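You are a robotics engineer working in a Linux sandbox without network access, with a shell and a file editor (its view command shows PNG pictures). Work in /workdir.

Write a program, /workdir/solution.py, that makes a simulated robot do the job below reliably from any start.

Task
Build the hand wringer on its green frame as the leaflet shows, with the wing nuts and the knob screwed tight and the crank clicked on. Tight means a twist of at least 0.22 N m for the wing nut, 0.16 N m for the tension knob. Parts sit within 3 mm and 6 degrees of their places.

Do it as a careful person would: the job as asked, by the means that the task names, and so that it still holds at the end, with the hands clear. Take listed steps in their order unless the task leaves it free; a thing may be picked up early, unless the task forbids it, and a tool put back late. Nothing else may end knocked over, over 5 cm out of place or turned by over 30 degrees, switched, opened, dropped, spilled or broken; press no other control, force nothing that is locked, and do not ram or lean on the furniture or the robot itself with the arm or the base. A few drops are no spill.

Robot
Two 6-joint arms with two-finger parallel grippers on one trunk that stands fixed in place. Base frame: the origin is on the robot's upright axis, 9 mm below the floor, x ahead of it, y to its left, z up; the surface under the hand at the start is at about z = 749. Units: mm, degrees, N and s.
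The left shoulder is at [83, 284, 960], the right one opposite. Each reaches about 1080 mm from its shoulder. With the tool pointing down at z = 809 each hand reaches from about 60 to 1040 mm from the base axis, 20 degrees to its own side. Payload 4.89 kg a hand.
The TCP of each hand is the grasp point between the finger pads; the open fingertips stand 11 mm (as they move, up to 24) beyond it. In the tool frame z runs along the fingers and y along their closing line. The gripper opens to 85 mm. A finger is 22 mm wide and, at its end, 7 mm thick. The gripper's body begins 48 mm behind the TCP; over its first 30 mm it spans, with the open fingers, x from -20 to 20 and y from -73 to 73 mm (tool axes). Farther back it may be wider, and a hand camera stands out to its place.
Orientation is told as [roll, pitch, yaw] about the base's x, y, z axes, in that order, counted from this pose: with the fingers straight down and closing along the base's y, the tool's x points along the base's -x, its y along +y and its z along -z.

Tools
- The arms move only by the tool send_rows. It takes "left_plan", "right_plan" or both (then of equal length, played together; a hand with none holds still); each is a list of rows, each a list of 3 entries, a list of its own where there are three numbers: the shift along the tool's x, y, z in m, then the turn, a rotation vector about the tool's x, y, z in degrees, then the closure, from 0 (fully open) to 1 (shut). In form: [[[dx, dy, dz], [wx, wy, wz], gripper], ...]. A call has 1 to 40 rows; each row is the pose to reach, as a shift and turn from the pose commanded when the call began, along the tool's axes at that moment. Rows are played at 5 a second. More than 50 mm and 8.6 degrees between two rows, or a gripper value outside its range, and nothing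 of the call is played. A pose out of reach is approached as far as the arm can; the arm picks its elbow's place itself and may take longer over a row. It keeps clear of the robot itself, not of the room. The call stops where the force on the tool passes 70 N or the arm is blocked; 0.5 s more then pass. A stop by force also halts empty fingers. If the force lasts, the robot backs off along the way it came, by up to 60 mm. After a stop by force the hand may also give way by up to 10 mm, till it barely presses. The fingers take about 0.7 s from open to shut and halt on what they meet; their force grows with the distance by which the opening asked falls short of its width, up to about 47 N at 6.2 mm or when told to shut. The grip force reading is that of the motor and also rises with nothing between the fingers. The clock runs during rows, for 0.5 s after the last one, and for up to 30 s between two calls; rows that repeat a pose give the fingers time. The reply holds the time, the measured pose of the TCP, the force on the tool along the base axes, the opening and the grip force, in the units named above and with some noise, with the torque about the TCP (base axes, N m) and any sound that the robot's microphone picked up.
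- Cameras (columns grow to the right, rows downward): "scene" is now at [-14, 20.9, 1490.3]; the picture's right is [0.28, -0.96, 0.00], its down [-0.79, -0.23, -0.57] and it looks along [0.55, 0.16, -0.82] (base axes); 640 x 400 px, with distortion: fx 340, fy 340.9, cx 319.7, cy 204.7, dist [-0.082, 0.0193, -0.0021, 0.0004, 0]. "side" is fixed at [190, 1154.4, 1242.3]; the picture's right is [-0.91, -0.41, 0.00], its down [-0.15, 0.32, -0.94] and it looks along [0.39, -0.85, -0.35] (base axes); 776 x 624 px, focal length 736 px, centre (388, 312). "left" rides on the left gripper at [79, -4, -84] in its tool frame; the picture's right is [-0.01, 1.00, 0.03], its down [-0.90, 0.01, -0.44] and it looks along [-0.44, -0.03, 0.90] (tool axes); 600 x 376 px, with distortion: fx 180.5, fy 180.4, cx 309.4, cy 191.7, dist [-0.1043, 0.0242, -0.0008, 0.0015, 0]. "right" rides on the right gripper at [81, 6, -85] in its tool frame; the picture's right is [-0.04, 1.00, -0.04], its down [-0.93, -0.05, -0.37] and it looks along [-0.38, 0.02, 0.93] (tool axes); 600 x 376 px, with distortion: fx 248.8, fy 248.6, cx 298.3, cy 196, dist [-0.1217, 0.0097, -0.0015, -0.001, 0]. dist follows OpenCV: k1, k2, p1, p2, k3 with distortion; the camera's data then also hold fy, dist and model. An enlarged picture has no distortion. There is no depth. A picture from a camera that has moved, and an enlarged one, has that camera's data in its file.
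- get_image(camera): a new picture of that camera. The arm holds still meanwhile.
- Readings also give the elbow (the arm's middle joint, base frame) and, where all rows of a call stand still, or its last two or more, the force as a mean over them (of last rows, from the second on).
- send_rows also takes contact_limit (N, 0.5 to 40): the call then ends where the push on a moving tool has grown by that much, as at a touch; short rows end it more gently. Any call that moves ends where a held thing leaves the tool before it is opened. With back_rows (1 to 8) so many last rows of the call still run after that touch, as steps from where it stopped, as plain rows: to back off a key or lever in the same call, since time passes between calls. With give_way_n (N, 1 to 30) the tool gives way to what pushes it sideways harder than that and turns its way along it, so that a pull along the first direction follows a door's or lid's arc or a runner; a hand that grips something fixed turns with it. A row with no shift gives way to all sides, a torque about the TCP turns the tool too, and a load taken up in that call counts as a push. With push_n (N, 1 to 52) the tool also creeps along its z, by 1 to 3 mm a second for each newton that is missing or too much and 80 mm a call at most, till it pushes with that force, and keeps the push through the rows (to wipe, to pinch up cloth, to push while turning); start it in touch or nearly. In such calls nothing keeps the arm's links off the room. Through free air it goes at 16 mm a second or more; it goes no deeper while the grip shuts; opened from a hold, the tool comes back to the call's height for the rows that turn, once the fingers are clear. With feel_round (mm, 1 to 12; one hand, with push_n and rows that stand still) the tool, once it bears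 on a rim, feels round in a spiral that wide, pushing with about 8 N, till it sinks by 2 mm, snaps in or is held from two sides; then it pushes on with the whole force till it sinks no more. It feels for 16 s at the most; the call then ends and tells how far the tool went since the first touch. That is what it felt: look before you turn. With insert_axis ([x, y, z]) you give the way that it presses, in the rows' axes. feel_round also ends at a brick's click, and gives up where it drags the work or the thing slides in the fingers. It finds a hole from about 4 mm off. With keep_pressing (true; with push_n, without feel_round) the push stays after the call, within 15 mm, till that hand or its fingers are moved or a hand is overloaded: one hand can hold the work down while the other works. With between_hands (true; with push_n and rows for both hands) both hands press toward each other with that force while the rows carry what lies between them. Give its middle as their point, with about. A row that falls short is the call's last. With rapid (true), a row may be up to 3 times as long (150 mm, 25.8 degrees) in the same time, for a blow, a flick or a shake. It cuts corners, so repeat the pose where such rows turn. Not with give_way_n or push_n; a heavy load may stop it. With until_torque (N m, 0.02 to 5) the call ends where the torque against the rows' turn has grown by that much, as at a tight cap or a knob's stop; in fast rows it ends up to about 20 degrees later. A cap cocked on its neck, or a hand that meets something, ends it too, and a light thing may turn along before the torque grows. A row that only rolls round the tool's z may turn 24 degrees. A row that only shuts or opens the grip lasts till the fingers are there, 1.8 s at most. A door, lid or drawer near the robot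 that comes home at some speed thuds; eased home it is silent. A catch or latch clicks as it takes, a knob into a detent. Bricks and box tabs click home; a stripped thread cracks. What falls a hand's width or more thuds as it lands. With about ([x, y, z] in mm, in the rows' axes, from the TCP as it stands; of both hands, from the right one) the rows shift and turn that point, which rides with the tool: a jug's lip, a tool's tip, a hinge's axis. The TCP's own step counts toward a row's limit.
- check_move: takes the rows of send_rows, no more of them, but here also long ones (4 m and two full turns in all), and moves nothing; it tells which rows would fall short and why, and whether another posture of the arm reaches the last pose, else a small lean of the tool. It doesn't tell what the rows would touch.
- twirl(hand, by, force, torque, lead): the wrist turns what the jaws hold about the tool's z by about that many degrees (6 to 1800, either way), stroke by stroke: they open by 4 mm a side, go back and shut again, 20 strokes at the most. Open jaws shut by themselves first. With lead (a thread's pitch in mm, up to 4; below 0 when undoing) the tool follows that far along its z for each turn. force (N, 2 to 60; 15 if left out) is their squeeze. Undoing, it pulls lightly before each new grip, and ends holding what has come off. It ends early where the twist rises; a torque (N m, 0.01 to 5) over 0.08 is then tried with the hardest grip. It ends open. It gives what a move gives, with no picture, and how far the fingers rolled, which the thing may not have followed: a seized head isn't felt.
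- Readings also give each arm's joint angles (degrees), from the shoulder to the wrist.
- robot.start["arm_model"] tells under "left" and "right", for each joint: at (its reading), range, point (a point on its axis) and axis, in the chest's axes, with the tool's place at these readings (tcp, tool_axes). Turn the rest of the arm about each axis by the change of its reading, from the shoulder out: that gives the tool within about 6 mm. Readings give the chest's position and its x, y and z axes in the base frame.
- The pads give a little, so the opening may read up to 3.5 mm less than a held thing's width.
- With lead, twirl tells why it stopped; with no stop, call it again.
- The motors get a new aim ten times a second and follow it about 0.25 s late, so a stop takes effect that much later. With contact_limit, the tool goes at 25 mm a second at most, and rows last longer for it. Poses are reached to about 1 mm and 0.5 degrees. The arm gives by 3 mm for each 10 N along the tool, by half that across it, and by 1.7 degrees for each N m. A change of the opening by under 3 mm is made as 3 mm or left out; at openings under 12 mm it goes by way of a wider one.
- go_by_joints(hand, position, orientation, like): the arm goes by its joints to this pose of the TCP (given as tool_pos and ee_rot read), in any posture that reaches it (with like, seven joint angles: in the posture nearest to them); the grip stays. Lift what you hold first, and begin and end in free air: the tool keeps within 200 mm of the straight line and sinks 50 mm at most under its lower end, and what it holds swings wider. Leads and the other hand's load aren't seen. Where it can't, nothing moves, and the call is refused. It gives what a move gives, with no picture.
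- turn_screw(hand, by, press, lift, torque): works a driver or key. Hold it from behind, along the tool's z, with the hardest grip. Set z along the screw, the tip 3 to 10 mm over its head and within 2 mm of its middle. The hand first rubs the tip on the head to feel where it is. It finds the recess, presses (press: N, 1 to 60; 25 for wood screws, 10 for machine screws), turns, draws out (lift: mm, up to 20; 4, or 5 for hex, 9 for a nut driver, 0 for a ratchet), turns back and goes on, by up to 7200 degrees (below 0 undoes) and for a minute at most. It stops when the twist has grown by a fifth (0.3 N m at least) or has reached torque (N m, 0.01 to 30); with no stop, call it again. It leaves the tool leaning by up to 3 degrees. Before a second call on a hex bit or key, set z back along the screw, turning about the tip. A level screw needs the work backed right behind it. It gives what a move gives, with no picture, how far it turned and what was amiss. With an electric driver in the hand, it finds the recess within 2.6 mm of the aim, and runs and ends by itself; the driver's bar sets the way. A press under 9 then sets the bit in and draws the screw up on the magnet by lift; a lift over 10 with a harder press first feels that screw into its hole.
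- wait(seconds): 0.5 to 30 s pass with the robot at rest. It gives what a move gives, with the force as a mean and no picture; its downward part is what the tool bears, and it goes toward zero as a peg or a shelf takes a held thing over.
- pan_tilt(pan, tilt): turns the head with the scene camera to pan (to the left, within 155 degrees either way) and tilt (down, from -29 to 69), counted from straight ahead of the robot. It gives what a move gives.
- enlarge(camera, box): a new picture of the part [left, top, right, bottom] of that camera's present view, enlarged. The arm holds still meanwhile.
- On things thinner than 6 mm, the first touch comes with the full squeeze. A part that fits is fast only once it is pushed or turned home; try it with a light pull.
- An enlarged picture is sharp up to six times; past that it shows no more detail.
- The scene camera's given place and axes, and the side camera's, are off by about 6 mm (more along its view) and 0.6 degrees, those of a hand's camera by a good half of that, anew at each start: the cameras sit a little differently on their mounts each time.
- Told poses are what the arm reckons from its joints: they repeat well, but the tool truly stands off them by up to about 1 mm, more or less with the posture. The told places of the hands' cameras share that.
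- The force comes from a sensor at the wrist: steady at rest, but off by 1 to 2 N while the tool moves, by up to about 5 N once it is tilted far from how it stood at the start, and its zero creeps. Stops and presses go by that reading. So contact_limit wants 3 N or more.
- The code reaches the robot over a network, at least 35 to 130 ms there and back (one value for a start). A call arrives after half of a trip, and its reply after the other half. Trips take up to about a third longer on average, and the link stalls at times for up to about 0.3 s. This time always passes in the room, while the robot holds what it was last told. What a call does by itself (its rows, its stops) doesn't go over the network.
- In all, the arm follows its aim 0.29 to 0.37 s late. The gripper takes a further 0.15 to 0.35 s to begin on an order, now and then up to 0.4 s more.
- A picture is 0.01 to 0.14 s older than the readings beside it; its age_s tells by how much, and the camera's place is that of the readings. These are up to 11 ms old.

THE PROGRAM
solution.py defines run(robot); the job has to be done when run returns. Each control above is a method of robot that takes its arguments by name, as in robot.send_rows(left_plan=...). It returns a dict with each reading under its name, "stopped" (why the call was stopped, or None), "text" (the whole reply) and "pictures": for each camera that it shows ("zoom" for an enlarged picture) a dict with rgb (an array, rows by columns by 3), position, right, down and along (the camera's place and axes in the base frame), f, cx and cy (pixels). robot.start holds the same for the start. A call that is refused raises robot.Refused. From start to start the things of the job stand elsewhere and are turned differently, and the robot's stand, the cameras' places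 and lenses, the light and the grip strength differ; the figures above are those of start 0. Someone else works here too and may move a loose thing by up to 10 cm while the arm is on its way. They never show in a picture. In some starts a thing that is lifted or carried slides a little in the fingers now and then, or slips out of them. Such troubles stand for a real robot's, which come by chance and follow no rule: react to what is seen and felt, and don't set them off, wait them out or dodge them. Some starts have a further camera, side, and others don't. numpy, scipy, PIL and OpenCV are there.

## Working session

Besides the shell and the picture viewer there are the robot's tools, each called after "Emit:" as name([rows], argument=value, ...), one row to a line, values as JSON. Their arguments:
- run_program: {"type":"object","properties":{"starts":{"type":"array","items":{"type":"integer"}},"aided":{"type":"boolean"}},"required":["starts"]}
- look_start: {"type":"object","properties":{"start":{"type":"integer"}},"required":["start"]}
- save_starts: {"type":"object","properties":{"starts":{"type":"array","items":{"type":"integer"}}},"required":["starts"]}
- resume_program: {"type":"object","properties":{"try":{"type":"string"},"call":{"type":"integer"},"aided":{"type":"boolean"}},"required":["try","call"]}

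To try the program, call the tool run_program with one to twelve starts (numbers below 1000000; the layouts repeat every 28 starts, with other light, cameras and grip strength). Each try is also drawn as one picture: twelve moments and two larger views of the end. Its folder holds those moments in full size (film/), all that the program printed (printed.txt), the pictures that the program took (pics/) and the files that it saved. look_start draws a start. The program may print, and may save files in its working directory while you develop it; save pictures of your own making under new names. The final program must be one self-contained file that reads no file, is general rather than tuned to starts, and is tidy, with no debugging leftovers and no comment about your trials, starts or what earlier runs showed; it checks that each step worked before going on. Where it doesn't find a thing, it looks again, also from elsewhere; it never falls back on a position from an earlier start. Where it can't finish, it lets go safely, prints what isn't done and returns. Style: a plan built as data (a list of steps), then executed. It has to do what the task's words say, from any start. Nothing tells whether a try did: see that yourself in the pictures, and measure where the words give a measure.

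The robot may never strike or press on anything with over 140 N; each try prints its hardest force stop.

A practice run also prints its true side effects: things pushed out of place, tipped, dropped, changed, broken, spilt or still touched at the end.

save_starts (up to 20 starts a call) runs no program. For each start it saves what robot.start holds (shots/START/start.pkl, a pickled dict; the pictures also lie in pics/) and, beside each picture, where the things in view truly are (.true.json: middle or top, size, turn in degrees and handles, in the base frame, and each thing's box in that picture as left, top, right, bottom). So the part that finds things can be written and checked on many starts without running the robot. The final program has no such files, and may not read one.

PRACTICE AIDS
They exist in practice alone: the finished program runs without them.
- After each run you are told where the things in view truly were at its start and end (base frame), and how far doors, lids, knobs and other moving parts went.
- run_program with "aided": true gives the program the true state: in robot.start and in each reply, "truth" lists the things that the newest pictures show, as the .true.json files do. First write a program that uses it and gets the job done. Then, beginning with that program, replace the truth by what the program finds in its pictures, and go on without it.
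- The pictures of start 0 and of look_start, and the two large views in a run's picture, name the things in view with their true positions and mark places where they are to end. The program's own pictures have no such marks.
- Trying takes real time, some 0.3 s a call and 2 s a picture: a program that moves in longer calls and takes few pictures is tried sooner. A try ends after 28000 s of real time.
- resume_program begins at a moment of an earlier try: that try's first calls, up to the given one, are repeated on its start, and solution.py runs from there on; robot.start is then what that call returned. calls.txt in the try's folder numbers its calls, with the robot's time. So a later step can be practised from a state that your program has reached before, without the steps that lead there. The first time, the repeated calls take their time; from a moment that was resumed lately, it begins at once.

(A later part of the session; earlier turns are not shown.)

```bash
cd /workdir/dev; cat p6_hand.py
```

```text
# ---------------------------------------------------------------- taking, turning over and setting down

MOST_LEAN = 56.0


@dataclass
class Way:
    """A way to hold a part, and where it is then brought."""
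    cost: float
    arm: Arm
    grasp: Grasp
    goal: np.ndarray = None      # the pose to which the part is first carried
    seat: np.ndarray = None      # in the frame's axes
    release: float = 0.0         # how far above the seat the hand must let go


def strain(arm, tool):
    """How awkward the pose is for the arm."""
    posture = -tool[2, 2] > math.cos(math.radians(MOST_LEAN)) and arm.posture(tool)
    if not posture or abs(posture[1]) > 168 \
            or any(np.linalg.norm(backed(tool, arm.hand)[:2, 3] - point[:2]) < 50 for point in arm.barred):
        return math.inf
    return max(0, -arm.side * posture[0] - 20) / 30 + abs(posture[1]) / 90 + 3 * (1 + tool[2, 2])


def tool_for(kind, pose, grasp):
    """The tool's pose for a grasp of a lying thing. The fingers close level, however a round thing has rolled."""
    if kind.round and abs(pose[2, 2]) < 0.5:
        return pose @ turn(z=wrap(heading(pose[2]) + 90 - heading(grasp.pose[:3, 1]), 180)) @ grasp.pose
    return pose @ grasp.pose


def on_a_wing(thing):
    """Whether the thing is a nut that has rolled onto one wing, whose tip then offers but a slight hold."""
    return thing.kind is NUT and abs(thing.pose[2, 0]) > 0.12


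@functools.lru_cache(None)
def fits_round(kind, grasp):
    """Whether the open hand goes round the part without touching it."""
    return all(distance(gripper(round(grasp.opening)), backed(grasp.pose, k), kind.shape, UPRIGHT, 2) > 1.5 for k in (0, 15, 30))


def serves(kind, face, grasp):
    """Whether a part on this face, on a bare table, can be taken or set down with this grasp."""
    tool = tool_for(kind, face, grasp)
    return (-tool[2, 2] > math.cos(math.radians(MOST_LEAN)) and apply(tool, gripper(round(grasp.width)).corners)[:, 2].min() > 1.25
            and apply(tool, gripper(round(grasp.opening)).corners)[:, 2].min() > 1.25 and fits_round(kind, grasp))


@functools.lru_cache(None)
def turnings(kind):
    """The faces by way of which a part can be turned upright, the nearest to upright first. Each comes with the
    grasps that set it down on that face, and with those that take it on from there."""
    grasps = (*kind.holds, *kind.others)
    found = [(face, [g for g in grasps if serves(kind, face, g)], ()) for face in kind.faces[:1] + kind.toppling]
    left = kind.faces[1:2] + kind.tumbled
    for _ in range(3):
        useful = set(kind.holds).union(*(setting for _, setting, _ in found))
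        onward = [[g for g in grasps if g in useful and any(serves(kind, face @ twin, g) for twin in kind.twins)] for face in left]
        found += [(face, [g for g in grasps if serves(kind, face, g)], taking) for face, taking in zip(left, onward) if taking]
        left = [face for face, taking in zip(left, onward) if not taking]
    return found


class Handler(Surveyor):
    def hover(self, arm, thing, tool, gap, margin):
        """The pose behind this one from which the hand looks at the thing and comes at it; None if there is no room."""
        lengths = (0, 15, 30, 45, 60, 75, 90) + (125, 160) * bool(thing.kind.shape.radius > 70)
        free = list(itertools.takewhile(lambda T: self.is_clear(arm, [T], gap, margin, skip=[thing], floor=False),
                                        (backed(tool, length) for length in lengths)))
        return free[-1] if len(free) > 4 else None

    def lift_off(self, arm, thing, tool, grasp, margin=1.0):
        """The way by which the thing is lifted off the table, straight up or out from under the frame; or None."""
        across = self.frame.pose[:3, 0]
        outward = across * np.sign(across @ (tool - self.frame.pose)[:3, 3])
        for steps in (((0, 15), (0, 30), (0, 45)), ((0, 8), (15, 12), (30, 15), (45, 15), (60, 20), (75, 30))):
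            way = [shift(*outward * out + Z * up) @ tool for out, up in steps]
            if self.is_clear(arm, way, grasp.width, margin, load=Load(thing, grasp, inv(grasp.pose))):
                return way
        return None

    def can_take(self, arm, thing, pose, grasp, margin=2.5):
        """If the hand has room to take the thing at this pose with this grasp, the way by which it lifts it."""
        tool = tool_for(thing.kind, pose, grasp)
        return (apply(tool, gripper(round(grasp.width)).corners)[:, 2].min() > self.table + margin - 1.25
                and fits_round(thing.kind, grasp) and self.hover(arm, thing, tool, grasp.opening, margin) is not None
                and self.lift_off(arm, thing, tool, grasp, margin - 1.5))

    def takes(self, thing, pose, ways):
        """Those ways in which the thing can be taken, the best first, each with the twin pose that it applies to."""
        rated = [(way.cost + strain(way.arm, tool_for(thing.kind, pose @ twin, way.grasp)), way, pose @ twin)
                 for way, twin in itertools.product(ways, thing.kind.twins)]
        rated = [(cost + more, way, twin, grasp) for cost, way, twin in rated for more, grasp in ((0, way.grasp), (4, way.grasp.narrow))]
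        for cost, way, twin, grasp in sorted(rated, key=lambda r: r[0]):
            lift = cost + way.cost < math.inf and self.can_take(way.arm, thing, twin, grasp)
            if lift:
                if way.goal is None or self.can_carry(way.arm, thing, way.goal, grasp, lift[-1]):
                    yield replace(way, grasp=grasp), twin, cost
                else:
                    way.cost = math.inf

    def free_spots(self, thing, most=14):
        """Bare places on the table for setting the thing down, the roomy and near ones first."""
        low, high = self.area.min(0), self.area.max(0)
        spots = np.array([(x, y) for x in np.arange(low[0], high[0], 20) for y in np.arange(low[1], high[1], 20)])
        sides = ConvexHull(self.area).equations
        radius = thing.kind.shape.radius
        inside = -(spots @ sides[:, :2].T + sides[:, 2]).max(1)
        others = np.vstack([apply(t.pose, t.kind.shape.skin[::2])[:, :2] for t in self.things if t is not thing])
        room = KDTree(others).query(spots)[0]
        detour = np.linalg.norm(spots - thing.centre[:2], axis=1) + np.linalg.norm(spots - self.frame.centre[:2], axis=1)
        worth = np.minimum(room, 110) - 0.08 * detour
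        found = []
        for k in np.argsort(-worth):
            if inside[k] > 0.6 * radius and room[k] > min(radius + 10, 50) and len(found) < most \
                    and all(np.linalg.norm(spots[k] - spot) > 55 for spot in found):
                found.append(spots[k])
        return found

    def rests(self, thing, face):
        """Poses on this face in which the thing has room on the table."""
        for spot, yaw in itertools.product(self.free_spots(thing), range(0, 360, 30)):
            rest = shift(*spot, self.table) @ turn(z=yaw) @ face
            if all(distance(thing.kind.shape, lifted(rest, height), t.kind.shape, t.pose, 10) >= 10
                   for height in (0, 65) for t in self.things if t is not thing):
                yield rest

    def can_carry(self, arm, thing, goal, grasp, tool):
        """Whether the thing, held with this grasp, can be carried to the goal from this pose of the tool."""
        return self.route(arm, tool, goal @ grasp.pose, grasp.width, Load(thing, grasp, inv(grasp.pose))) is not None

    def can_put(self, arm, thing, rest, grasp, tool):
        return (strain(arm, rest @ grasp.pose) < math.inf and self.can_take(arm, thing, rest, grasp)
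                and self.is_clear(arm, [lifted(rest, height) @ grasp.pose for height in (12, 25, 40)], grasp.width, 4, skip=[thing])
                and self.can_carry(arm, thing, lifted(rest, 25), grasp, tool))

    def relay(self, thing, suits, faces):
        """How to set the thing down elsewhere, upright in a pose that suits, or else on another of these faces, nearer to
        upright: a way to take it now, the twin pose that this applies to and the new pose. None if there is no way."""
        def ways(grasps):
            return [Way(grasp.cost * 0.3, arm, grasp) for arm in self.arms for grasp in grasps]
        for face, setting, taking in faces:
            firsts = list(itertools.islice(self.takes(thing, thing.pose, ways(setting)), 40))
            for rest in self.rests(thing, face) if firsts else ():
                if suits(rest) if face is thing.kind.faces[0] else not taking or next(self.takes(thing, rest, ways(taking)), None):
                    for way, twin, _ in firsts:
                        if self.can_put(way.arm, thing, rest, way.grasp, lifted(tool_for(thing.kind, twin, way.grasp), 45)):
                            return way, twin, rest
        return None

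    def locate(self, arm, thing, reaches=(10, 7, 4, 3, 2, 1, 0.6)):
        """Measures a lying thing anew from where the hand is; returns whether it is there."""
        picture = arm.look(thing.corners)
        pose, support = refine_lying([picture], thing.kind, thing.pose, reaches, self.screens(picture, arm, thing), True)
        say(" locate", thing.kind.name, arm.name, support, six_of(inv(thing.pose) @ pose))
        case("locate", self, arm, picture, thing, thing.pose, pose)
        if support < 0.5:
            return False
        thing.pose = pose
        return True

    def pick(self, arm, thing, grasp):
        name = thing.kind.name
        self.go(arm, self.hover(arm, thing, tool_for(thing.kind, thing.pose, grasp), grasp.opening, 2.5), grasp.opening)
        if not self.locate(arm, thing):
            thing.state = "lost"
            raise Trouble("the %s is not where it was" % name)
        lift = self.can_take(arm, thing, thing.pose, grasp, 0.5)
        if not lift:
            raise Trouble("the %s has to be taken in another way" % name)
        tool = tool_for(thing.kind, thing.pose, grasp)
        arm.move(backed(tool, 42))
        touched = arm.feel_to(tool, 7, 5)
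        if not touched and on_a_wing(thing):
            arm.feel_to(lifted(tool, -7), 4, 1)
            arm.move(backed(arm.aim, fingertip(grasp.width) - fingertip(grasp.opening) + 0.5))
        if not touched:
            arm.set_gap(0)
        say(" grip", touched, arm.gap, grasp.width, six_of(inv(tool) @ arm.pose), arm.force)
        if touched or abs(arm.gap - grasp.width) > 4 or not self.locate(arm, thing, (3, 2, 1, 0.6)):
            thing.state = "lost"
            arm.set_gap(max(grasp.opening, arm.gap + 5))
            arm.retreat(70)
            raise Trouble("the fingers did not close on the " + name)
        arm.load, thing.state = Load(thing, grasp, inv(arm.pose) @ thing.pose, arm.gap), "held"
        arm.follow(lift)

    def measure_load(self, arm, also=()):
        """Measures how the load lies in the fingers, where it may have sunk and swung; returns the picture,
        which also holds the other points."""
        load = arm.load
        shape = load.thing.kind.shape
        picture = arm.look(np.vstack([apply(arm.pose @ load.pose, shape.corners), *also]), 15)
        screens = self.screens(picture, arm)
        pads = shift(z=fingertip(arm.gap) - 6)
        ray, down = unit(pads[:3, 3] - arm.mount[:3, 3]), -arm.pose[2, :3]
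        if load.thing.kind is SPRING:      # its coils show neither a slight tilt nor its distance well
            spread, tilts = (0.3, 0.3, 3, 0.05, 0.05, 0.05, 6), (0,)
        else:
            spread, tilts = (1 + 2 * abs(down[0]), 0.5, 4, 0.5, 20, 0.7, 1), np.arange(-45, 46, min(5, 170 / shape.radius))

        def held(x):
            return pads @ motion(x[:6]) @ inv(pads) @ load.pose

        def place(x, _):
            return inv(arm.mount) @ shift(*ray * x[6]) @ held(x)
        guesses = sorted((np.r_[down * sunk, 0, tilt, 0, 0] for sunk in (0, 3, 6, 9) for tilt in tilts),
                         key=lambda x: promise(picture, shape, place(x, picture), screens[-1:]))[-4:]
        fits = [fit_edges([picture], shape, place, spread, (3, 2, 1, 0.6), screens, x) for x in [0] + guesses]
        fit = max(fits, key=lambda fit: fit.merit + 0.03 * (fit is fits[0]))
        fit = shaken(fit, [picture], shape, place, spread, screens)
        say(" in hand", [round(float(f.merit), 2) for f in fits + [fit]], fit.support, fit.x, truth(self, load.thing, arm.pose @ held(fit.x)))
        case("held", self, arm, picture, load.thing, picture.tool @ load.pose, picture.tool @ held(fit.x))
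        if fit.support > 0.45:
            load.pose = held(fit.x)
        return picture

    def bring(self, arm, pose):
        """Carries the load to this pose; a long one is first checked well above it, as its ends may have swung."""
        load = arm.load
        radius = load.thing.kind.shape.radius
        if radius > 45 and self.is_clear(arm, [load.tool_at(lifted(pose, 0.6 * radius))], arm.gap, 2, load=load):
            self.go(arm, load.tool_at(lifted(pose, 0.6 * radius)))
            self.measure_load(arm)
        if not self.is_clear(arm, [load.tool_at(pose)], arm.gap, 0.5):
            raise Trouble("the %s has slid too far in the fingers" % load.thing.kind.name)
        self.go(arm, load.tool_at(pose))

    def let_go(self, arm, state, back=50, ease=None):
        load, arm.load = arm.load, None
        load.thing.pose, load.thing.state = arm.pose @ load.pose, state
        arm.set_gap(load.gap + (ease or load.grasp.slack))
        say(" let go", arm.gap, arm.force, arm.reply.get("heard"))
        arm.retreat(back)

    def set_down(self, arm, rest):
        load = arm.load
        self.bring(arm, lifted(rest, 25))
        self.measure_load(arm)
        arm.feel_to(load.tool_at(lifted(rest, 25)), 10, 5)
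        if not arm.feel_to(load.tool_at(lifted(rest, 5)), 5, 5):
            arm.feel_to(load.tool_at(lifted(rest, -1.5)), 4, 1.5)
        say(" set down", six_of(inv(rest) @ arm.pose @ load.pose), arm.force)
        self.let_go(arm, "loose")
        load.thing.pose = rest

    def rearrange(self, things, ways):
        """Moves one of the things so that it can be taken in one of the ways, or else moves a part out of its way."""
        aims = [(thing, lambda rest, thing=thing: next(self.takes(thing, rest, ways), None), turnings(thing.kind)) for thing in things]
        neighbours = [(distance(other.kind.shape, other.pose, thing.kind.shape, thing.pose, 60), thing, other) for thing in things
                      for other in self.things if other.state == "loose" and other is not thing and other.kind.others]
        aims += [(other, lambda rest, thing=thing: apart(rest, thing.pose)[0] > 200, turnings(other.kind)[:1])
                 for gap, thing, other in sorted(neighbours, key=lambda n: n[0]) if gap < 60]
        for thing, suits, faces in aims:
            move = self.relay(thing, suits, faces)
            if move:
                way, thing.pose, rest = move
                say("relay", thing.kind.name, way.arm.name, way.grasp.width, way.grasp.slack, way.grasp.cost, rest[:3, 3], rest[2, :3])
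                self.pick(way.arm, thing, way.grasp)
                self.set_down(way.arm, rest)
                if not self.locate(way.arm, thing):
                    self.things.remove(thing)
                    self.find_again(thing.kind, thing.centre)
                return
        for thing in things:
            thing.state = "lost"
        raise Trouble("there is no room to take the " + things[0].kind.name)

    def fetch(self, kind, ways):
        """Gets a part of this kind into a hand in one of the ways, and returns that way."""
        if not ways:
            raise Trouble("no hand gets to the place of the " + kind.name)
        for _ in range(5):
            if not self.of(kind, "loose") and not self.find_again(kind, self.frame.centre):
                raise Trouble("no %s is in sight" % kind.name)
            direct = [(thing, *take) for thing in self.of(kind, "loose") if not on_a_wing(thing)
                      for take in itertools.islice(self.takes(thing, thing.pose, ways), 1)]
            if direct:
                thing, way, thing.pose, _ = min(direct, key=lambda d: d[3])
                self.pick(way.arm, thing, way.grasp)
                return way
            self.rearrange(self.of(kind, "loose"), ways)
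        raise Trouble("the %s does not come to lie as it should" % kind.name)

    def free_hand(self, arm):
        """After some trouble: sets down what the hand still holds, and gets it clear of everything."""
        load, arm.load = arm.load, None
        arm.follow([arm.aim], 0 if load else None, settle=3)
        if load and arm.gap > 1.5:
            arm.load, load.gap, load.grasp, thing = load, arm.gap, Grasp(inv(load.pose), arm.gap), load.thing
            rests = itertools.chain([thing.pose] * (thing.kind is not NUT), self.rests(thing, thing.kind.faces[0]))
            self.set_down(arm, next((rest for rest in rests if self.can_put(arm, thing, rest, load.grasp, arm.aim)), thing.pose))
            return
        if load:
            load.thing.pose, load.thing.state = arm.pose @ load.pose, "lost"
        elif arm.closure == 1 and arm.gap > 1.5:
            arm.set_gap(arm.gap + 12)
        if not self.is_clear(arm, [arm.aim], FULL_GAP, 8):
            arm.feel_to(backed(arm.aim, 50), 15, 5)

    def leave_load(self, arm):
        """Lowers what the hand still holds till something bears it, and lets go."""
        if arm.load:
            arm.feel_to(lifted(arm.aim, self.table - arm.aim[2, 3]), 5, 5)
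            self.let_go(arm, "lost")
```

```bash
cd /workdir/dev; cat p7_job.py; cat x_dev.py
```

```text
# ---------------------------------------------------------------- the fitting of the parts

AROUND = tuple(shift(*turn(z=angle)[:3, 0] * radius) for radius, angles in ((1.2, (0, 180, 90, 270)), (2.2, range(30, 360, 60)))
               for angle in angles)
LENGTHWISE = (shift(y=2), shift(y=-2), shift(x=1.2), shift(x=-1.2), turn(z=0.8), turn(z=-0.8), shift(y=4), shift(y=-4))


@dataclass
class Step:
    kind: Kind
    seat: np.ndarray          # the part's place, in the frame's axes
    entry: float              # how far from its place it comes to its guides
    put: str = "lower"        # the skill that puts it on
    secure: str = None        # the skill that then makes it fast
    slide: float = 0.0        # how far it may be left to slide down its guides
    nudges: tuple = AROUND    # what to try where it catches on the way
    thread: float = 0.0       # how far above its place its thread begins
    twist: float = 0.0        # with which it is tight, N m


class Builder(Handler):
    def ways_down(self, step):
        """The ways to lower the part toward its seat, each with the height at which the hand must let go."""
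        seat, ways = self.frame.pose @ step.seat, []
        for arm, grasp in itertools.product(self.arms, step.kind.holds):
            reached = None
            for height in np.r_[step.entry + 60, np.arange(step.entry + 15, step.slide, -12), np.arange(step.slide, -1, -2)]:
                if not self.is_clear(arm, [lifted(seat, height) @ grasp.pose], grasp.opening, 2.0):
                    break
                reached = height
            if reached is not None and reached <= step.slide:
                cost = grasp.cost + reached / 7 + strain(arm, lifted(seat, reached) @ grasp.pose)
                ways.append(Way(cost, arm, grasp, lifted(seat, step.entry + 15), step.seat, reached))
        return ways

    def ways_along(self, kind, seats, path, ease=13):
        """The ways to hold the part in which it can be led along path(seat), each with the best seat for it."""
        ways = []
        for arm, grasp in itertools.product(self.arms, kind.holds):
            tools = [[self.frame.pose @ pose @ grasp.pose for pose in path(seat)] for seat in seats]
            costs = [max(strain(arm, tool) for tool in way) for way in tools]
            for k in np.argsort(costs):
                if costs[k] < math.inf and self.is_clear(arm, tools[k], grasp.width + ease, 2.0):
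                    ways.append(Way(grasp.cost + costs[k], arm, grasp, tools[k][0] @ inv(grasp.pose), seats[k]))
                    break
        return ways

    def sight(self, arm, points):
        """Measures the load and the frame in one picture; returns the frame's pose as this hand sees it."""
        picture = self.measure_load(arm, [points])
        screens = self.screens(picture, arm, self.frame) + [(arm.load.thing.kind.shape, picture.tool @ arm.load.pose)]
        pose, support = refine([picture], FRAME.shape, self.frame.pose, (1, 1, 0.7, 0.05, 0.05, 0.1), (2, 1, 0.6), screens)
        say(" guide", support, six_of(inv(self.frame.pose) @ pose))
        return pose if support > 0.4 else self.frame.pose

    def feed(self, arm, step, seat, end, near, back=Z):
        """Leads the load into its guides, from the entry toward the end (both are distances from the seat), till it
        meets something. Where that is not yet near, it is nudged and tried again. Returns the distance reached."""
        load, start = arm.load, step.entry + 4
        limit = 4.5 if load.thing.kind.shape.radius > 60 else 10

        def at(way):
            return load.tool_at(seat @ shift(*back * way) @ nudge)
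        for nudge in (UPRIGHT, *step.nudges):
            ways = [start]
            while ways[-1] > end:
                ways.append(max(end, ways[-1] - (5 if 30 < ways[-1] < step.entry - 10 else 1.8)))
            if not self.is_clear(arm, [at(way) for way in ways[::4] if way > near], arm.gap, -1.0):
                break
            arm.settle_at(at(start))
            touched = arm.follow([at(way) for way in ways[1:]], contact_limit=limit)
            reached = back @ (inv(seat) @ arm.pose @ load.pose)[:3, 3]
            say(" feed", touched, six_of(inv(seat) @ arm.pose @ load.pose), arm.force, arm.torque, arm.reply.get("heard"))
            if reached < near:
                return reached
            start = min(start, reached + 4)
            arm.move(at(start), 5)
            self.measure_load(arm)
        arm.move(shift(*seat[:3, :3] @ back * (step.entry + 15 - start)) @ arm.aim, 10)
        raise Trouble("the %s does not go in as it is held" % step.kind.name)

    def sits(self, arm, thing, seat):
        """Whether the hand's camera shows the thing in this place."""
        shape = thing.kind.shape
        picture = arm.look(apply(seat, shape.corners))
        screens = self.screens(picture, arm, thing)
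        ray = unit(apply(seat, shape.centre) - picture.pose[:3, 3])
        pose, support = refine([picture], shape, seat, (1, 1, 0.3, 0.3, 0.3, 0.5), (2.5, 1.5, 1, 0.6), screens)
        off = np.linalg.norm(np.cross(apply(pose - seat, shape.corners), ray), axis=1).max()
        say(" seated", support, off, six_of(inv(seat) @ pose), truth(self, thing, seat))
        case("seated", self, arm, picture, thing, seat, pose)
        if support < 0.6 or off > 3:
            return False
        thing.pose = seat
        return True

    def shows(self, arm, thing, step):
        return (self.stands if step.thread else self.sits)(arm, thing, self.frame.pose @ step.seat)

    def confirm(self, arm, thing, step):
        if not self.shows(arm, thing, step):
            thing.state = "lost"
            raise Trouble("the %s does not show in its place" % thing.kind.name)

    def lower(self, step):
        """Lowers a part into its guides, from above."""
        way = self.fetch(step.kind, self.ways_down(step))
        arm, load, seat = way.arm, way.arm.load, self.frame.pose @ step.seat
        say("==", step.kind.name, arm.name, way.grasp.cost, "release at", way.release)
        self.bring(arm, way.goal)
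        mouth = apply(lifted(seat, step.entry - 15), step.kind.shape.corners)
        seen = self.sight(arm, mouth + np.sign(mouth - mouth.mean(0)) * 15) @ step.seat
        reached = self.feed(arm, step, seen, way.release or -2, way.release + (10 if way.release else 2.2))
        self.let_go(arm, "fitted", max(50, step.entry + 20 - reached))
        self.confirm(arm, load.thing, step)

    def start(self, step):
        """Sets a nut or a screw on its thread, and turns it till the thread has caught."""
        def path(seat):
            return [lifted(seat, step.entry + 15)] + [lifted(seat, step.thread - 2) @ turn(z=-a) for a in (0, 25, 50)]
        way = self.fetch(step.kind, self.ways_along(step.kind, [step.seat @ spin for spin in spins(20)], path))
        arm, load = way.arm, way.arm.load
        say("==", step.kind.name, arm.name, way.grasp.cost, lean_and_yaw(self.frame.pose @ way.seat @ way.grasp.pose))
        self.bring(arm, way.goal)
        seat = self.sight(arm, apply(self.frame.pose @ step.seat, box(pm(40), pm(40), (-10, step.entry)))) @ way.seat
        reached = self.feed(arm, step, seat, step.thread - 5, step.thread + 3)
        arm.follow([load.tool_at(lifted(seat, reached - 1.5) @ turn(z=-angle)) for angle in range(0, 51, 5)])
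        say(" turned", six_of(inv(seat) @ arm.pose @ load.pose), arm.force, arm.torque)
        self.let_go(arm, "fitted")

    def stands(self, arm, thing, seat):
        """Whether the hand's camera shows the nut or screw on the thread over this seat; if so, its pose is measured."""
        shape = thing.kind.shape
        picture = arm.look(apply(seat, box(pm(20), pm(20), (shape.high[2] - 20, shape.high[2] + 8))))
        screens = self.screens(picture, arm, thing)
        guesses = sorted((lifted(seat, height) @ turn(z=angle) for height in range(0, 18, 3) for angle in range(0, 360 // len(thing.kind.twins), 10)),
                         key=lambda pose: promise(picture, shape, inv(picture.pose) @ pose, screens[-1:]))
        pose, support = max((refine([picture], shape, guess, (0.5, 0.5, 3, 0.1, 0.1, 8), (3, 2, 1, 0.6), screens) for guess in guesses[-4:]),
                            key=lambda fit: fit[1])
        say(" seen", support, six_of(inv(seat) @ pose), truth(self, thing, pose))
        case("gauge", self, arm, picture, thing, thing.pose, pose)
        if support < 0.5 or np.linalg.norm((pose - seat)[:2, 3]) > 4:
            return False
        thing.pose = pose
        return True

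    def tighten(self, step, thing):
        """Turns a nut or a screw down, stroke by stroke, till the wrist feels well over the twist that it needs."""
        kind, seat = step.kind, self.frame.pose @ step.seat
        grasp, period = kind.wrench, 360 / len(kind.twins)
        arm = min(self.arms, key=lambda arm: min(strain(arm, backed(seat @ spin @ grasp.pose, 50)) for spin in spins(30)))

        def first_grip():
            tools = [tool for tool in (thing.pose @ twin @ grasp.pose for twin in kind.twins) if strain(arm, tool) < math.inf]
            if not tools:
                raise Trouble("no hand gets over the " + kind.name)
            return max(tools, key=lambda tool: arm.posture(tool)[1])

        def height():
            return thing.pose[2, 3] - seat[2, 3]
        thing.pose = lifted(seat, height()) @ turn(z=heading((inv(seat) @ thing.pose)[:3, 0]))
        self.go(arm, backed(first_grip(), 45), grasp.opening)
        self.confirm(arm, thing, step)
        self.go(arm, backed(first_grip(), 25))
        if arm.feel_to(first_grip(), 7, 5):
            raise Trouble("the fingers do not get round the " + kind.name)
        def st(n): say(n,six_of(inv(seat)@arm.pose@inv(grasp.pose))[:3],'F',arm.force,'T',arm.torque[2]-rest,'gap',arm.gap,arm.spin)      # dev
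        for stroke in range(20):
            rest, angle = arm.torque[2], arm.spin + 135
            arm.set_gap(0)
            slow = height() - kind.pitch * angle / 360 < 1.5
            seated = arm.roll(angle, 6 if slow else 22.5, kind.pitch, until_torque=0.1)
            if seated or not stroke: st(" turn %d" % stroke)      # dev
            while seated and arm.torque[2] - rest < 1.55 * step.twist and arm.spin > -168:
                arm.roll(2)
                st(" more")      # dev
            tight = arm.torque[2] - rest >= 1.55 * step.twist
            thing.pose = arm.aim @ inv(grasp.pose)
            arm.set_gap(grasp.opening)
            if tight:
                break
            arm.roll(-period * ((168 - arm.spin) // period))
            if stroke % 4 == 1:
                self.confirm(arm, thing, step)
                arm.settle_at(lifted(arm.aim, (thing.pose @ grasp.pose - arm.aim)[2, 3]))
        arm.retreat()
        self.confirm(arm, thing, step)
        if not tight or height() > 3.5:
            raise Trouble("the %s is not screwed down" % kind.name)

    def hook_on(self, step):
        """Hooks a board onto its pegs aslant, as the rollers leave no room for the hand, and lets it sink flat."""
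        def path(seat):
            return lifted(seat, 8) @ shift(z=40), lifted(seat, 8), lifted(seat, -3)
        hooked = [lifted(step.seat, step.entry) @ turn(y=slant) for slant in range(18, 30, 2)]
        way = self.fetch(step.kind, self.ways_along(step.kind, hooked, path, 6))
        arm, load = way.arm, way.arm.load
        say("==", step.kind.name, arm.name, way.grasp.cost, round(math.degrees(math.acos(way.seat[2, 2]))))
        self.bring(arm, way.goal)
        seat = self.sight(arm, apply(self.frame.pose @ step.seat, step.kind.shape.corners)) @ way.seat
        arm.feel_to(load.tool_at(lifted(seat, 8)), 6, 5)
        arm.settle_at(load.tool_at(lifted(seat, 4)))
        touched = arm.feel_to(load.tool_at(lifted(seat, -5)), 4, 1)
        say(" touch", touched, (arm.pose @ load.pose - seat)[:3, 3] @ self.frame.pose[:3, :3], six_of(inv(seat) @ arm.pose @ load.pose)[3:], arm.force, arm.torque)
        self.let_go(arm, "fitted", 70, 6)
        if not self.shows(arm, load.thing, step):
            self.press_down(step, load.thing)

    def prod(self, thing, spots, push):
        """Brings a hand's shut fingertips 30 mm before one of the spots on the thing; returns the arm and the tool's pose there."""
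        turns = [turn(*unit(np.cross(-Z, push) + 0.001 * turn(z=way)[:3, 0]) * lean) @ turn(z=spin) @ DOWN if push[2] else
                 turn(*push * way) @ turn(*np.cross(-Z, push) * lean) @ turn(z=spin) @ DOWN
                 for way in ((0, 45, 90, 135, 180, 225, 270, 315) if push[2] else (0, -25, 25))
                 for lean in ((15, 30, 45) if push[2] else (35, 45, 52)) for spin in heading(self.frame.pose[:3, 0]) + np.array((90, -90))]
        tools = [(arm, shift(*spot) @ T @ shift(z=-fingertip(0))) for arm in self.arms for spot in spots for T in turns]
        for arm, tool in sorted(tools, key=lambda choice: strain(*choice)):
            if strain(arm, tool) < math.inf and self.is_clear(arm, [tool], 0, 3, skip=[thing]) \
                    and self.is_clear(arm, [shift(*push * -way) @ backed(tool, back) for way, back in ((18, 0), (30, 0), (30, 25), (30, 50))], 0, 2):
                arm.set_gap(0)
                self.go(arm, shift(*push * -30) @ tool)
                return arm, tool
        raise Trouble("no hand gets at the " + thing.kind.name)

    def press_down(self, step, thing):
        """Presses a board flat onto its brackets."""
        seat = self.frame.pose @ step.seat
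        arm, tool = self.prod(thing, apply(seat, [(-8, 0, 14), (-8, 30, 14), (-8, -30, 14)]), -Z)
        arm.feel_to(lifted(tool, -5), 8, 2)
        say(" pressed", apply(inv(seat) @ arm.pose, gripper(0).corners)[:, 2].min() - 12, arm.force, lean_and_yaw(tool))
        arm.move(lifted(tool, 30), 10)
        arm.retreat()
        self.confirm(arm, thing, step)

    def find_square(self, seat):
        """The pose of the grey roller's square end."""
        views = [(arm, tool) for arm in self.arms for tool in self.viewpoints(arm, seat[:3, 3], 200, (20, 35, 50))]
        for arm, tool in sorted(views, key=lambda v: apply(inv(seat) @ v[1], v[0].mount[:3, 3])[1] + 10 * strain(*v))[:3]:
            self.go(arm, tool, FULL_GAP)
            picture = arm.look(apply(seat, SQUARE.corners))
            screens = self.screens(picture, arm, self.of(GREY)[0])
            pose, support = max((refine([picture], SQUARE, seat @ turn(y=angle), (0.7, 1, 0.7, 0.1, 6, 0.1), (2, 1.2, 0.7, 0.4), screens, seat)
                                 for angle in range(-45, 45, 10)), key=lambda fit: fit[1])
            say(" square", support, six_of(inv(seat) @ pose))
            dbg("square", picture, [(SQUARE, pose)])
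            if support > 0.5:
                return pose
        raise Trouble("the roller's square does not show")

    def slide_on(self, step):
        """Slides the crank onto the square, whichever way that is turned."""
        square = inv(self.frame.pose) @ self.find_square(self.frame.pose @ step.seat)
        seats = [square @ turn(y=angle) for angle in range(0, 360, 90)]
        way = self.fetch(step.kind, self.ways_along(step.kind, seats, lambda seat: [seat @ shift(y=-y) for y in (40, 20, 0)]))
        say("==", step.kind.name, way.arm.name, way.grasp.cost, six_of(way.seat))
        self.bring(way.arm, way.goal)
        self.measure_load(way.arm)
        self.feed(way.arm, step, self.frame.pose @ way.seat, 0, 8, -Y)
        self.let_go(way.arm, "fitted")

    def press_on(self, step, thing):
        """Pushes on the crank's hub till it clicks, or till it has borne more than any click takes."""
        seat = self.frame.pose @ step.seat
        push = seat[:3, 1] * [1, 1, 0]
        arm, tool = self.prod(thing, apply(seat, [(0, -31, 0)]), push)
        arm.feel_to(tool, 5, 2)
        for _ in range(18):
            home = any(sound in str(arm.reply.get("heard")) for sound in ("snap", "click")) or -arm.force @ push > 52
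            if home or (arm.pose - tool)[:3, 3] @ push > 10:
                break
            arm.move(shift(*push * 1.8) @ arm.aim, settle=2)
        short = (tool - arm.pose)[:3, 3] @ push
        say(" pushed", home, short, arm.force, arm.reply.get("heard"))
        arm.move(shift(*push * -30) @ tool, 5)
        arm.retreat()
        dbg("pressed", arm.look(apply(seat, box(pm(70), (-80, 0), pm(70)))))
        if not home or short > 0.5:
            thing.state = "lost"
            raise Trouble("the crank did not click on")

    def is_at(self, thing, step, within=30):
        off = (thing.pose - self.frame.pose @ step.seat)[:3, 3]
        return thing.kind is step.kind and np.linalg.norm(off * [1, 1, 0.2]) < within and off[2] > -25

    def account_for(self, thing, step):
        """Looks for a thing that is not where it should be: in the step's place if it was near there, then on the table."""
        seat = self.frame.pose @ step.seat
        if self.is_at(thing, step, 80) and thing.kind is not CRANK:
            for arm in self.round_trip(replace(thing, pose=seat), 2, thing):
                if self.shows(arm, thing, step):
                    thing.state = "fitted"
                    return
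        self.things.remove(thing)
        if not self.find_again(thing.kind, thing.centre) and self.is_at(thing, step):
            print("The %s went onto the frame, but no picture bears out that it sits right." % thing.kind.name)
            self.things.append(Thing(thing.kind, thing.pose if step.secure else seat, "fitted"))

    def perform(self, step, tries=12):
        """Does one step; after trouble it looks how things now stand, and tries again. Returns whether it is done."""
        def placed():
            return [thing for thing in self.of(step.kind, "fitted") if self.is_at(thing, step)]
        troubles = []
        while len(troubles) < tries and not (troubles[-4:] == troubles[-1:] * 4 and troubles and "slipped" not in troubles[-1]):
            try:
                for arm in self.arms if troubles else ():
                    self.free_hand(arm)
                for thing in [thing for thing in self.things if thing.state == "lost"]:
                    self.account_for(thing, step)
                if not placed():
                    getattr(self, step.put)(step)
                for thing in placed() if step.secure else ():
                    getattr(self, step.secure)(step, thing)
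                if placed():
                    return True
            except (Trouble, self.robot.Refused) as trouble:
                print("Fitting the %s: %s." % (step.kind.name, trouble))
                troubles.append(str(trouble))
        return False

    def finish(self):
        """Sets down what is still held, and takes both hands away."""
        for action in (self.free_hand, self.leave_load, lambda arm: self.go(arm, None)):
            for arm in self.arms:
                try:
                    action(arm)
                except (Trouble, self.robot.Refused) as trouble:
                    print("Clearing the %s hand: %s." % (arm.name, trouble))


ENDS = (POST_Y, -POST_Y)
PLAN = [
    Step(PAN, shift(z=8), entry=76, nudges=LENGTHWISE),
    *[Step(PALE, shift(0, y, SLOT_FLOOR), entry=140, slide=84) for y in ENDS],
    Step(GREY, shift(z=GREY_AXIS), entry=126, nudges=LENGTHWISE),
    Step(WHITE, shift(z=WHITE_AXIS), entry=80.5, nudges=(turn(y=7), *LENGTHWISE, turn(y=-7))),
    *[Step(DARK, shift(0, y, 128.3), entry=70, slide=24) for y in ENDS],
    *[Step(SPRING, shift(0, y, 151), entry=47) for y in ENDS],
    Step(BAR, shift(z=BAR_TOP - 12), entry=19, nudges=LENGTHWISE),
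    Step(GUARD, shift(0, 133.3, 50), entry=106, nudges=(shift(y=1.2), shift(y=-1.2), *LENGTHWISE)),
    Step(BRIDGE, shift(z=POST_TOP), entry=29, nudges=(*AROUND[:4], turn(z=0.8), turn(z=-0.8), *AROUND[4:])),
    *[Step(NUT, shift(x, y, BRIDGE_TOP), entry=16.3, put="start", secure="tighten", thread=7.5, twist=0.22) for x, y in STUDS],
    Step(KNOB, shift(z=BAR_TOP), entry=27, put="start", secure="tighten", thread=6, twist=0.16),
    *[Step(BOARD, turn(z=side) @ shift(60, 0, 80), entry=11.3, put="hook_on") for side in (180, 0)],
    Step(CRANK, shift(0, -120.5, GREY_AXIS), entry=18.5, put="slide_on", secure="press_on",
         nudges=(*(turn(x=90) @ nudge @ turn(x=-90) for nudge in AROUND), turn(y=5), turn(y=-5)))]


def run(robot):
    robot = Counted(robot)      # dev
    builder, steps = Builder(robot), list(PLAN)
    try:
        builder.survey()
        surveyed(builder)      # dev
        while steps and (builder.perform(steps[0]) or skipped(builder, steps[0])):
            say("DONE", steps[0].kind.name, robot._n, robot._clock, round(time.time() - T0), round(time.process_time()))
            save_state(builder, len(steps))      # dev
            steps.pop(0)
    except (Trouble, robot.Refused) as trouble:
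        print("Looking round: %s." % trouble)
    builder.finish()
    print("Not fitted: %s." % ", ".join(step.kind.name for step in steps) if steps else "The wringer is built.")

# ---- dev helpers
import pickle, os, time
from PIL import Image
np.set_printoptions(precision=2, suppress=True, linewidth=200)
import builtins
def say(*a):
    a=[round(float(v),2) if isinstance(v,(float,np.floating)) else v for v in a]
    if os.environ.get('OFFLINE'): builtins.print(*a)
    else:
        with open('log.txt','a') as f: builtins.print(*a,file=f)
def print(*a,**k):
    builtins.print(*a,**k)
    if not os.environ.get('OFFLINE'): say(*a)
def case(what,w,arm,p,thing,before,after):
    dbg(what+' '+thing.kind.name,p,[(thing.kind.shape,after)])
    with open('cases.pkl','ab') as f: pickle.dump(dict(what=what,n=w.robot._n,arm=arm.name,gap=arm.gap,cam=p.pose,tool=p.tool,kind=thing.kind.name,before=before,after=after,truth=w.robot._truth,things=[(t.kind.name,t.pose,t.state) for t in w.things if t is not thing]),f)
def draw(p, items, scale=1, rot=True):
    im=cv2.resize(p.rgb,None,fx=scale,fy=scale,interpolation=cv2.INTER_CUBIC).copy()
    for shape,T in items:
        idx,uv,n,o=shown_edges(p,shape,inv(p.pose)@T,most=1500)
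        for q,oo in zip(uv,o):
            q=(q+0.5)*scale-0.5
            cv2.circle(im,(int(q[0]*16),int(q[1]*16)),10,(255,0,255) if oo else (0,255,255),-1,cv2.LINE_AA,4)
    return np.ascontiguousarray(im[::-1,::-1] if rot else im)
_n=[0]
def dbg(name,p,items=()):
    Image.fromarray(draw(p,items,rot=p.tool is not None)).save(f'd{_n[0]:03d}_{name.replace(" ","_")}.jpg',quality=90)
T0=time.time()
class Counted:
    """counts calls and remembers the last truth"""
    def __init__(s,robot,n=0): s._r=robot; s._n=n; s.start=robot.start; s.Refused=robot.Refused; s._truth=None; s._clock=0
    def __getattr__(s,k):
        f=getattr(s._r,k)
        def call(**a):
            s._n+=1; _n[0]=s._n
            r=f(**a); s._clock=r.get('clock',s._clock)
            if r.get('truth') and k in ('enlarge','get_image'): s._truth=r['truth']
            if r.get('heard'): say('  HEARD',s._n,r['heard'])
            return r
        return call
def truth(w,thing,pose):
    """true middle minus the believed one (base axes), where the aid is on"""
    T=getattr(w.robot,'_truth',None)
    if isinstance(T,dict): T=T.get('things')
    c=apply(pose,thing.kind.shape.corners); c=(c.min(0)+c.max(0))/2
    d=[np.array(t['centre'])-c for t in T or [] if t.get('name')==thing.kind.name and 'centre' in t]
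    return 'TRUE%s'%min(d,key=np.linalg.norm).round(1) if d else ''
def surveyed(w):
    save_state(w,'cal')
    pickle.dump({'pics':KEPT,'things':[(t.kind.name,t.pose,t.state) for t in w.things]},open('sweep.pkl','wb'))
    say('SURVEY',w.robot._n,w.robot._clock,round(time.time()-T0),round(time.process_time()))
def save_state(w,name):
    st=dict(things=[(t.kind.name,t.pose,t.state) for t in w.things],arms=[(a.mount,a.told_mount,a.closure,None if a.load is None else (w.things.index(a.load.thing),a.load.grasp.pose,a.load.grasp.width,a.load.pose),dict(rgb=a.view.rgb,f=a.view.f[0],fy=a.view.f[1],cx=a.view.centre[0],cy=a.view.centre[1],dist=a.view.dist),a.aim,a.doubt) for a in w.arms],n=w.robot._n,area=w.area)
    pickle.dump(st,open(f'state_{name}.pkl','wb'))
def load_state(robot,path,start,cls=None):
    st=pickle.load(open(path,'rb')); robot=Counted(robot,st['n'])
    class Fake:
        def __getattr__(s,k): return getattr(robot,k)
    f=Fake(); f.start=pickle.load(open(f'/workdir/shots/{start}/start.pkl','rb'))
    w=(cls or Builder)(f); w.robot=robot; w.area=st['area']
    K={k.name:k for k in globals().values() if isinstance(k,Kind)}
    w.things=[Thing(K[n],p,s) for n,p,s in st['things']]; w.frame=[t for t in w.things if t.kind is FRAME][0]
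    rep=robot.wait(seconds=0.5)
    for a,(m,tm,c,l,v,aim,doubt) in zip(w.arms,st['arms']):
        a.robot=robot; a.mount,a.told_mount,a.closure=m,tm,c; a.read(rep); a.aim,a.doubt=aim,doubt
        a.view=Picture(v,np.eye(4))
        if l: a.load=Load(w.things[l[0]],Grasp(l[1],l[2]),l[3])
    return w
def side(w,pts,name,cam='side',margin=20,items=()):
    v=Picture(w.robot.get_image(camera=cam)['pictures'][cam]) if not hasattr(w,'_v'+cam) else getattr(w,'_v'+cam)
    setattr(w,'_v'+cam,v)
    dbg(name,Picture(enlarged(w.robot,cam,v,pts,margin)),items)
KEPT=[]
def pdict(p): return dict(rgb=p.rgb,f=p.f[0],fy=p.f[1],cx=p.centre[0],cy=p.centre[1],dist=p.dist,pose=p.pose,tool=p.tool)
def keep(cam,p,**more): KEPT.append(dict(pdict(p),cam=cam,**more))
def skipped(w,step):
    print('SKIPPED',step.kind.name); w.finish(); return True
def inspected(w,views,thing,guess):
    ims=[]
    for v in views:
        p=v.source; uv=p.project(thing.corners); c=(uv.min(0)+uv.max(0))/2; h=max(np.ptp(uv,axis=0).max()/2*1.5,30); s=150/h
        im=draw(p,[(thing.kind.shape,thing.pose)],s,False); M=np.float32([[1,0,150-(c[0]+.5)*s],[0,1,150-(c[1]+.5)*s]])
        ims.append(cv2.warpAffine(im,M,(300,300))[::-1,::-1])
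    Image.fromarray(np.hstack(ims)).save(f'd{_n[0]:03d}_inspect_{thing.kind.name.replace(" ","_")}.jpg',quality=90)
    with open('inspect.pkl','ab') as f: pickle.dump(dict(n=w.robot._n,kind=thing.kind.name,guess=guess,after=thing.pose,pics=[pdict(v.source) for v in views],truth=w.robot._truth,things=[(t.kind.name,t.pose,t.state) for t in w.things if t is not thing]),f)
```

```bash
cd /workdir/dev; cat p5b_survey.py
```

```text
# ---------------------------------------------------------------- looking round

def variety(tools):
    """How much the orientations of these poses differ, about all axes."""
    turns = np.array([tool[:3, :3] for tool in tools])
    turns -= turns.mean(0)
    return round(np.linalg.det(np.einsum("kij,kil->jl", turns, turns) + 0.01 * np.eye(3)), 9)


class Surveyor(World):
    def viewpoints(self, arm, target, length, leans=(0, 18, 36), margin=25):
        """The tool's poses from which its camera, at that length, has the target well clear of the fingers."""
        aim = arm.mount[:3, 3] + length * np.array([-0.26, 0, 0.966])
        for yaw, lean in itertools.product(sorted(range(-150, 181, 30), key=abs), leans):
            tool = shift(*target) @ turn(z=yaw) @ turn(y=-lean) @ DOWN @ shift(*-aim)
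            if self.is_clear(arm, [tool], FULL_GAP, margin) and abs(arm.posture(tool)[1]) < 160:
                yield tool

    def overhead(self, picture, space, arm=None, but=None):
        return Overhead(picture, space, self.screens(picture, arm, but))

    def find_frame(self):
        """Finds the frame and the leaflet roughly, with the head's camera."""
        for arm in self.arms:
            self.go(arm, None, FULL_GAP)
        space = box((350, 1150), (-400, 600), (self.table, self.table + 260))
        for pan, tilt in ((12, 50), (-5, 42), (25, 56)):
            self.robot.pan_tilt(pan=pan, tilt=tilt)
            view = self.overhead(Picture(self.robot.get_image(camera="scene")["pictures"]["scene"]), space)
            keep("scene", view.source)
            for kind, least in ((FRAME, 0.4), (LEAFLET, 0.28)):
                if not self.of(kind):
                    self.things += [Thing(kind, pose, "fixed") for _, pose, _ in search([view], [kind], [], (least,))]
            if len(self.things) == 2:
                break
        if not self.of(FRAME):
            raise Trouble("the frame is not in sight")
        self.frame = self.of(FRAME)[0]

    def view_frame(self):
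        """Pictures of the frame from all round, each with its arm and with the frame's pose as it shows there."""
        views = []
        for arm in self.arms:
            choice, tools = list(self.viewpoints(arm, self.frame.centre, 390, margin=40)), []
            while choice and len(tools) < 4:
                tools.append(choice.pop(int(np.argmax([variety(tools + [tool]) for tool in choice]))))
            for tool in sorted(tools, key=lambda T: arm.side * arm.posture(T)[1]):
                try:
                    self.go(arm, tool, FULL_GAP)
                except Trouble:
                    continue
                picture = arm.look(self.frame.corners, 25)
                view = self.overhead(picture, self.around(self.frame.centre, 220, STUD_TOP), arm, self.frame)
                pose, ray = view.match(FRAME, [self.frame.pose], 55)[0][1], unit(self.frame.centre - picture.pose[:3, 3])
                for depth in (0, -10, 10, -20, 20):
                    fit, support = refine([picture], FRAME.shape, shift(*ray * depth) @ pose, (8, 8, 8, 0.5, 0.5, 2),
                                          (8, 6, 4, 3, 2, 1.5, 1), [arm.screen(picture)])
                    if support > 0.68:
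                        self.frame.pose = upright(fit)
                        views.append((picture, arm, fit))
                        break
                say("frame view", arm.name, support, depth, six_of(fit))
        return views

    def calibrate(self, views):
        """Finds the frame exactly, and how each hand's camera truly sits."""
        if any(sum(arm is other for _, other, _ in views) < 2 for arm in self.arms):
            raise Trouble("the frame does not show well enough")
        hand = {id(picture): self.arms.index(arm) for picture, arm, _ in views}
        start, spread, marks = self.frame.pose, np.array([8, 8, 8, 2] + [3, 3, 3, 0.35, 0.35, 0.35] * 2), FRAME.shape.skin[::20]

        def frame_pose(x):
            return start @ motion(np.r_[x[:3], 0, 0, x[3]])

        def mount(x, k):
            return self.arms[k].told_mount @ motion(x[4 + 6 * k:10 + 6 * k])

        def in_camera(x, picture):
            return inv(picture.tool @ mount(x, hand[id(picture)])) @ frame_pose(x)

        def misfit(x):
            return np.concatenate([x / spread] + [(p.pixels(apply(in_camera(x, p), marks)) - p.project(apply(fit, marks))).ravel()
                                                  for p, _, fit in views])
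        rough = least_squares(misfit, np.zeros(len(spread)), loss="soft_l1", x_scale=spread).x
        fine = fit_edges([view[0] for view in views], FRAME.shape, lambda x, p: in_camera(rough + x, p), spread / 3, (2, 1.2, 0.8)).x
        self.frame.pose = frame_pose(rough + fine)
        for k, arm in enumerate(self.arms):
            arm.mount = mount(rough + fine, k)
        for picture, arm, _ in views:
            picture.pose = picture.tool @ arm.mount
            keep("cal", picture)
        say("calibrated", (rough + fine)[4:], np.abs(fine).max(), six_of(self.frame.pose))

    def around(self, point, reach, height=110):
        return box(pm(reach), pm(reach), (0, height)) + [point[0], point[1], self.table]

    def look_down(self, spot, length, half, turned=0):
        """A picture of the table round the spot from above, with the arm that took it, if a hand gets there."""
        target = np.r_[spot[:2], self.table]
        for arm in sorted(self.arms, key=lambda arm: np.linalg.norm(arm.shoulder - target)):
            tools = list(itertools.islice(self.viewpoints(arm, target, length, (-10, 8, 25), 30), 4 * turned + 1))
            if tools and not arm.load and self.way_to(arm, tools[-1]):
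                self.go(arm, tools[-1], FULL_GAP)
                patch = shift(*target) @ turn(z=heading(tools[-1][:3, 0]))
                picture = arm.look(apply(patch, box(pm(0.6 * half), pm(half), (0,))), 0)
                keep("sweep", picture)
                return [(picture, arm)]
        return []

    def missing(self):
        return [kind for kind in LOOSE for _ in range(kind.count - len(self.of(kind)))]

    def add_found(self, views, wanted, leasts):
        for kind, pose, score in search(views, wanted, self.screens(None), leasts):
            self.things.append(Thing(kind, pose))
            self.things[-1].score = score

    def take_stock(self, shots):
        """Finds whatever is not yet known in the pictures, the large things first."""
        space = box((-370, 340), (-660, 620), (0, 110)) + self.frame.pose[:3, 3]
        views = [self.overhead(picture, space, arm) for picture, arm in shots]
        self.add_found(views, [kind for kind in self.missing() if kind.shape.radius > 35], (0.6, 0.47))
        rollers = self.of(GREY, "loose") + self.of(WHITE, "loose")
        if len(rollers) == 2 and not self.of(CRADLE):
            x, y, _ = (rollers[0].pose + rollers[1].pose)[:3, 3] / 2
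            self.things.append(Thing(CRADLE, shift(x, y, self.table) @ turn(z=heading(rollers[0].pose[:3, 0])), "fixed"))
            for view in views:
                view.cover(CRADLE.shape, self.things[-1].pose)
        self.add_found(views, self.missing(), (0.5, 0.42))

    def place_leaflet(self, shots):
        for leaflet in self.of(LEAFLET):
            space = self.around(leaflet.centre, 260, 200)
            views = [self.overhead(picture, space, arm, leaflet) for picture, arm in shots]
            for view in views:
                view.maps["print"] *= 0.1
            pivot = shift(*leaflet.centre)
            poses = [pivot @ turn(z=yaw) @ inv(pivot) @ lifted(leaflet.pose, self.table - leaflet.pose[2, 3]) for yaw in range(-10, 11, 2)]
            starts = sorted((max(view.match(LEAFLET, poses, 45), key=lambda m: m[0]) for view in views), key=lambda m: -m[0])
            fits = []
            for start in [shift(dx) @ pose for _, pose, _ in starts[:3] for dx in (0, 12)] + poses[::2]:
                fits.append(refine([view.source for view in views], LEAFLET.shape, start, (15, 15, 0.3, 0.05, 0.05, 8),
                                   (18, 12, 8, 5, 3, 2), [(FRAME.shape, self.frame.pose)]))
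                if fits[-1][1] > 0.62:
                    break
            say("leaflet", [(round(f[1], 2), six_of(f[0])[[0, 1, 5]]) for f in fits])
            leaflet.pose = max(fits, key=lambda fit: fit[1])[0]

    def scan_table(self, turned=0):
        offsets = ((-160, -400), (90, -380), (-190, -20), (170, 0), (110, 400), (-160, 380))
        return [shot for offset in offsets for shot in self.look_down(self.frame.pose[:2, 3] + offset, 470 - 70 * turned, 320, turned)]

    def survey(self):
        self.find_frame()
        views = self.view_frame()
        self.calibrate(views)
        shots = [view[:2] for view in views] + self.scan_table()
        self.place_leaflet(shots)
        self.take_stock(shots)
        if self.missing():
            self.take_stock(self.scan_table(1))
        self.area = np.vstack([thing.corners[:, :2] for thing in self.things if thing.kind is not LEAFLET])
        say("survey", [(t.kind.name, round(t.score, 2)) for t in self.things if getattr(t, "score", 1) < 0.5], [k.name for k in self.missing()])

    def share_shown(self, eye, thing, but):
        """How much of the thing is not hidden from the eye by the others."""
        points = apply(thing.pose, thing.kind.shape.skin[::len(thing.kind.shape.skin) // 60 + 1])
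        shown = np.ones(len(points), bool)
        for shape, pose in self.screens(None, but=but):
            shown &= ~shape.hides(apply(inv(pose), eye), apply(inv(pose), points))
        return shown.mean()

    def round_trip(self, thing, count, but):
        """Takes a hand to so many places round the thing from which it shows well, and yields the arm at each."""
        choices, rays, last = [], [], None
        for arm, length in itertools.product(self.arms, thing.kind.shape.radius + np.array((190, 280, 380))):
            for tool in self.viewpoints(arm, thing.centre, length, (-10, 10, 30), 15) if not arm.load else ():
                eye = apply(tool, arm.mount[:3, 3])
                choices.append((self.share_shown(eye, thing, but) - length / 600, unit(eye - thing.centre), arm, tool))
        while choices and len(rays) < count:
            worth = [shown + 0.15 * (arm is last) + 0.8 * min([np.linalg.norm(ray - other) for other in rays] or [ray[2]])
                     for shown, ray, arm, _ in choices]
            _, ray, arm, tool = choices.pop(int(np.argmax(worth)))
            if self.way_to(arm, tool):
                self.go(arm, tool, FULL_GAP)
                rays.append(ray)
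                last = arm
                yield arm

    def inspect(self, thing):
        """Looks at a thing closely, from several sides, to tell how it lies; returns whether it is what it seemed."""
        space = self.around(thing.centre, thing.kind.shape.radius + 30, 40)
        views = []
        for arm in self.round_trip(thing, 3, thing):
            picture = arm.look(space, 0)
            views.append(Overhead(picture, space, [(UPPER_FRAME, self.frame.pose), arm.screen(picture)]))
        if not views:
            return False
        guess = thing.pose      # dev
        thing.pose, support = best_pose(views, thing.kind, thing.pose, self.backdrop(thing))
        score = rate(views, thing.kind, thing.pose)
        say(" inspect", thing.kind.name, support, score, thing.centre, thing.pose[2, :3], truth(self, thing, thing.pose))
        inspected(self, views, thing, guess)      # dev
        return support > 0.6 and score > 0.35 and support + score > 1.2

    def backdrop(self, but=None, paint=""):
        """The shapes among which a thing that has fallen is looked for; with a paint, only the frame, the leaflet
        and those of that paint."""
        return [(UPPER_FRAME if t is self.frame else t.kind.shape, t.pose) for t in self.things
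                if t is not but and t.state not in ("held", "lost") and (paint in t.kind.paints or t.kind in FACING)]

    def find_again(self, kind, spot):
        """Looks for a thing that is not where it was: round that spot first, then all over the table.
        Returns whether it is found."""
        half, mirages = kind.shape.radius + 120, []
        space = box((-420, 380), (-700, 680), (0, 110)) + self.frame.pose[:3, 3]
        for look in (lambda: self.look_down(spot, 2 * half + 30, 1.6 * half) + self.look_down(spot, 440, 400, 1),
                     self.scan_table, lambda: self.scan_table(1)):
            shots = look()
            for known in (self.backdrop(), self.backdrop(paint=kind.paints.split()[0])):
                views = [Overhead(picture, space, known + [arm.screen(picture)]) for picture, arm in shots]
                seen = sorted(sightings(views, kind, kind.faces + kind.tumbled, known, 3), key=lambda s: -s[0])
                say(" sightings", kind.name, [(round(s, 2), apply(T, kind.shape.centre)[:2].round().tolist()) for s, T in seen[:5]])
                for score, pose in seen:
                    thing = Thing(kind, pose)
                    if score > 0.38 and all(np.linalg.norm(thing.centre - other) > 25 for other in mirages):
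                        mirages.append(thing.centre)
                        self.things.append(thing)
                        if self.inspect(thing):
                            return True
                        self.things.remove(thing)
        return False
```

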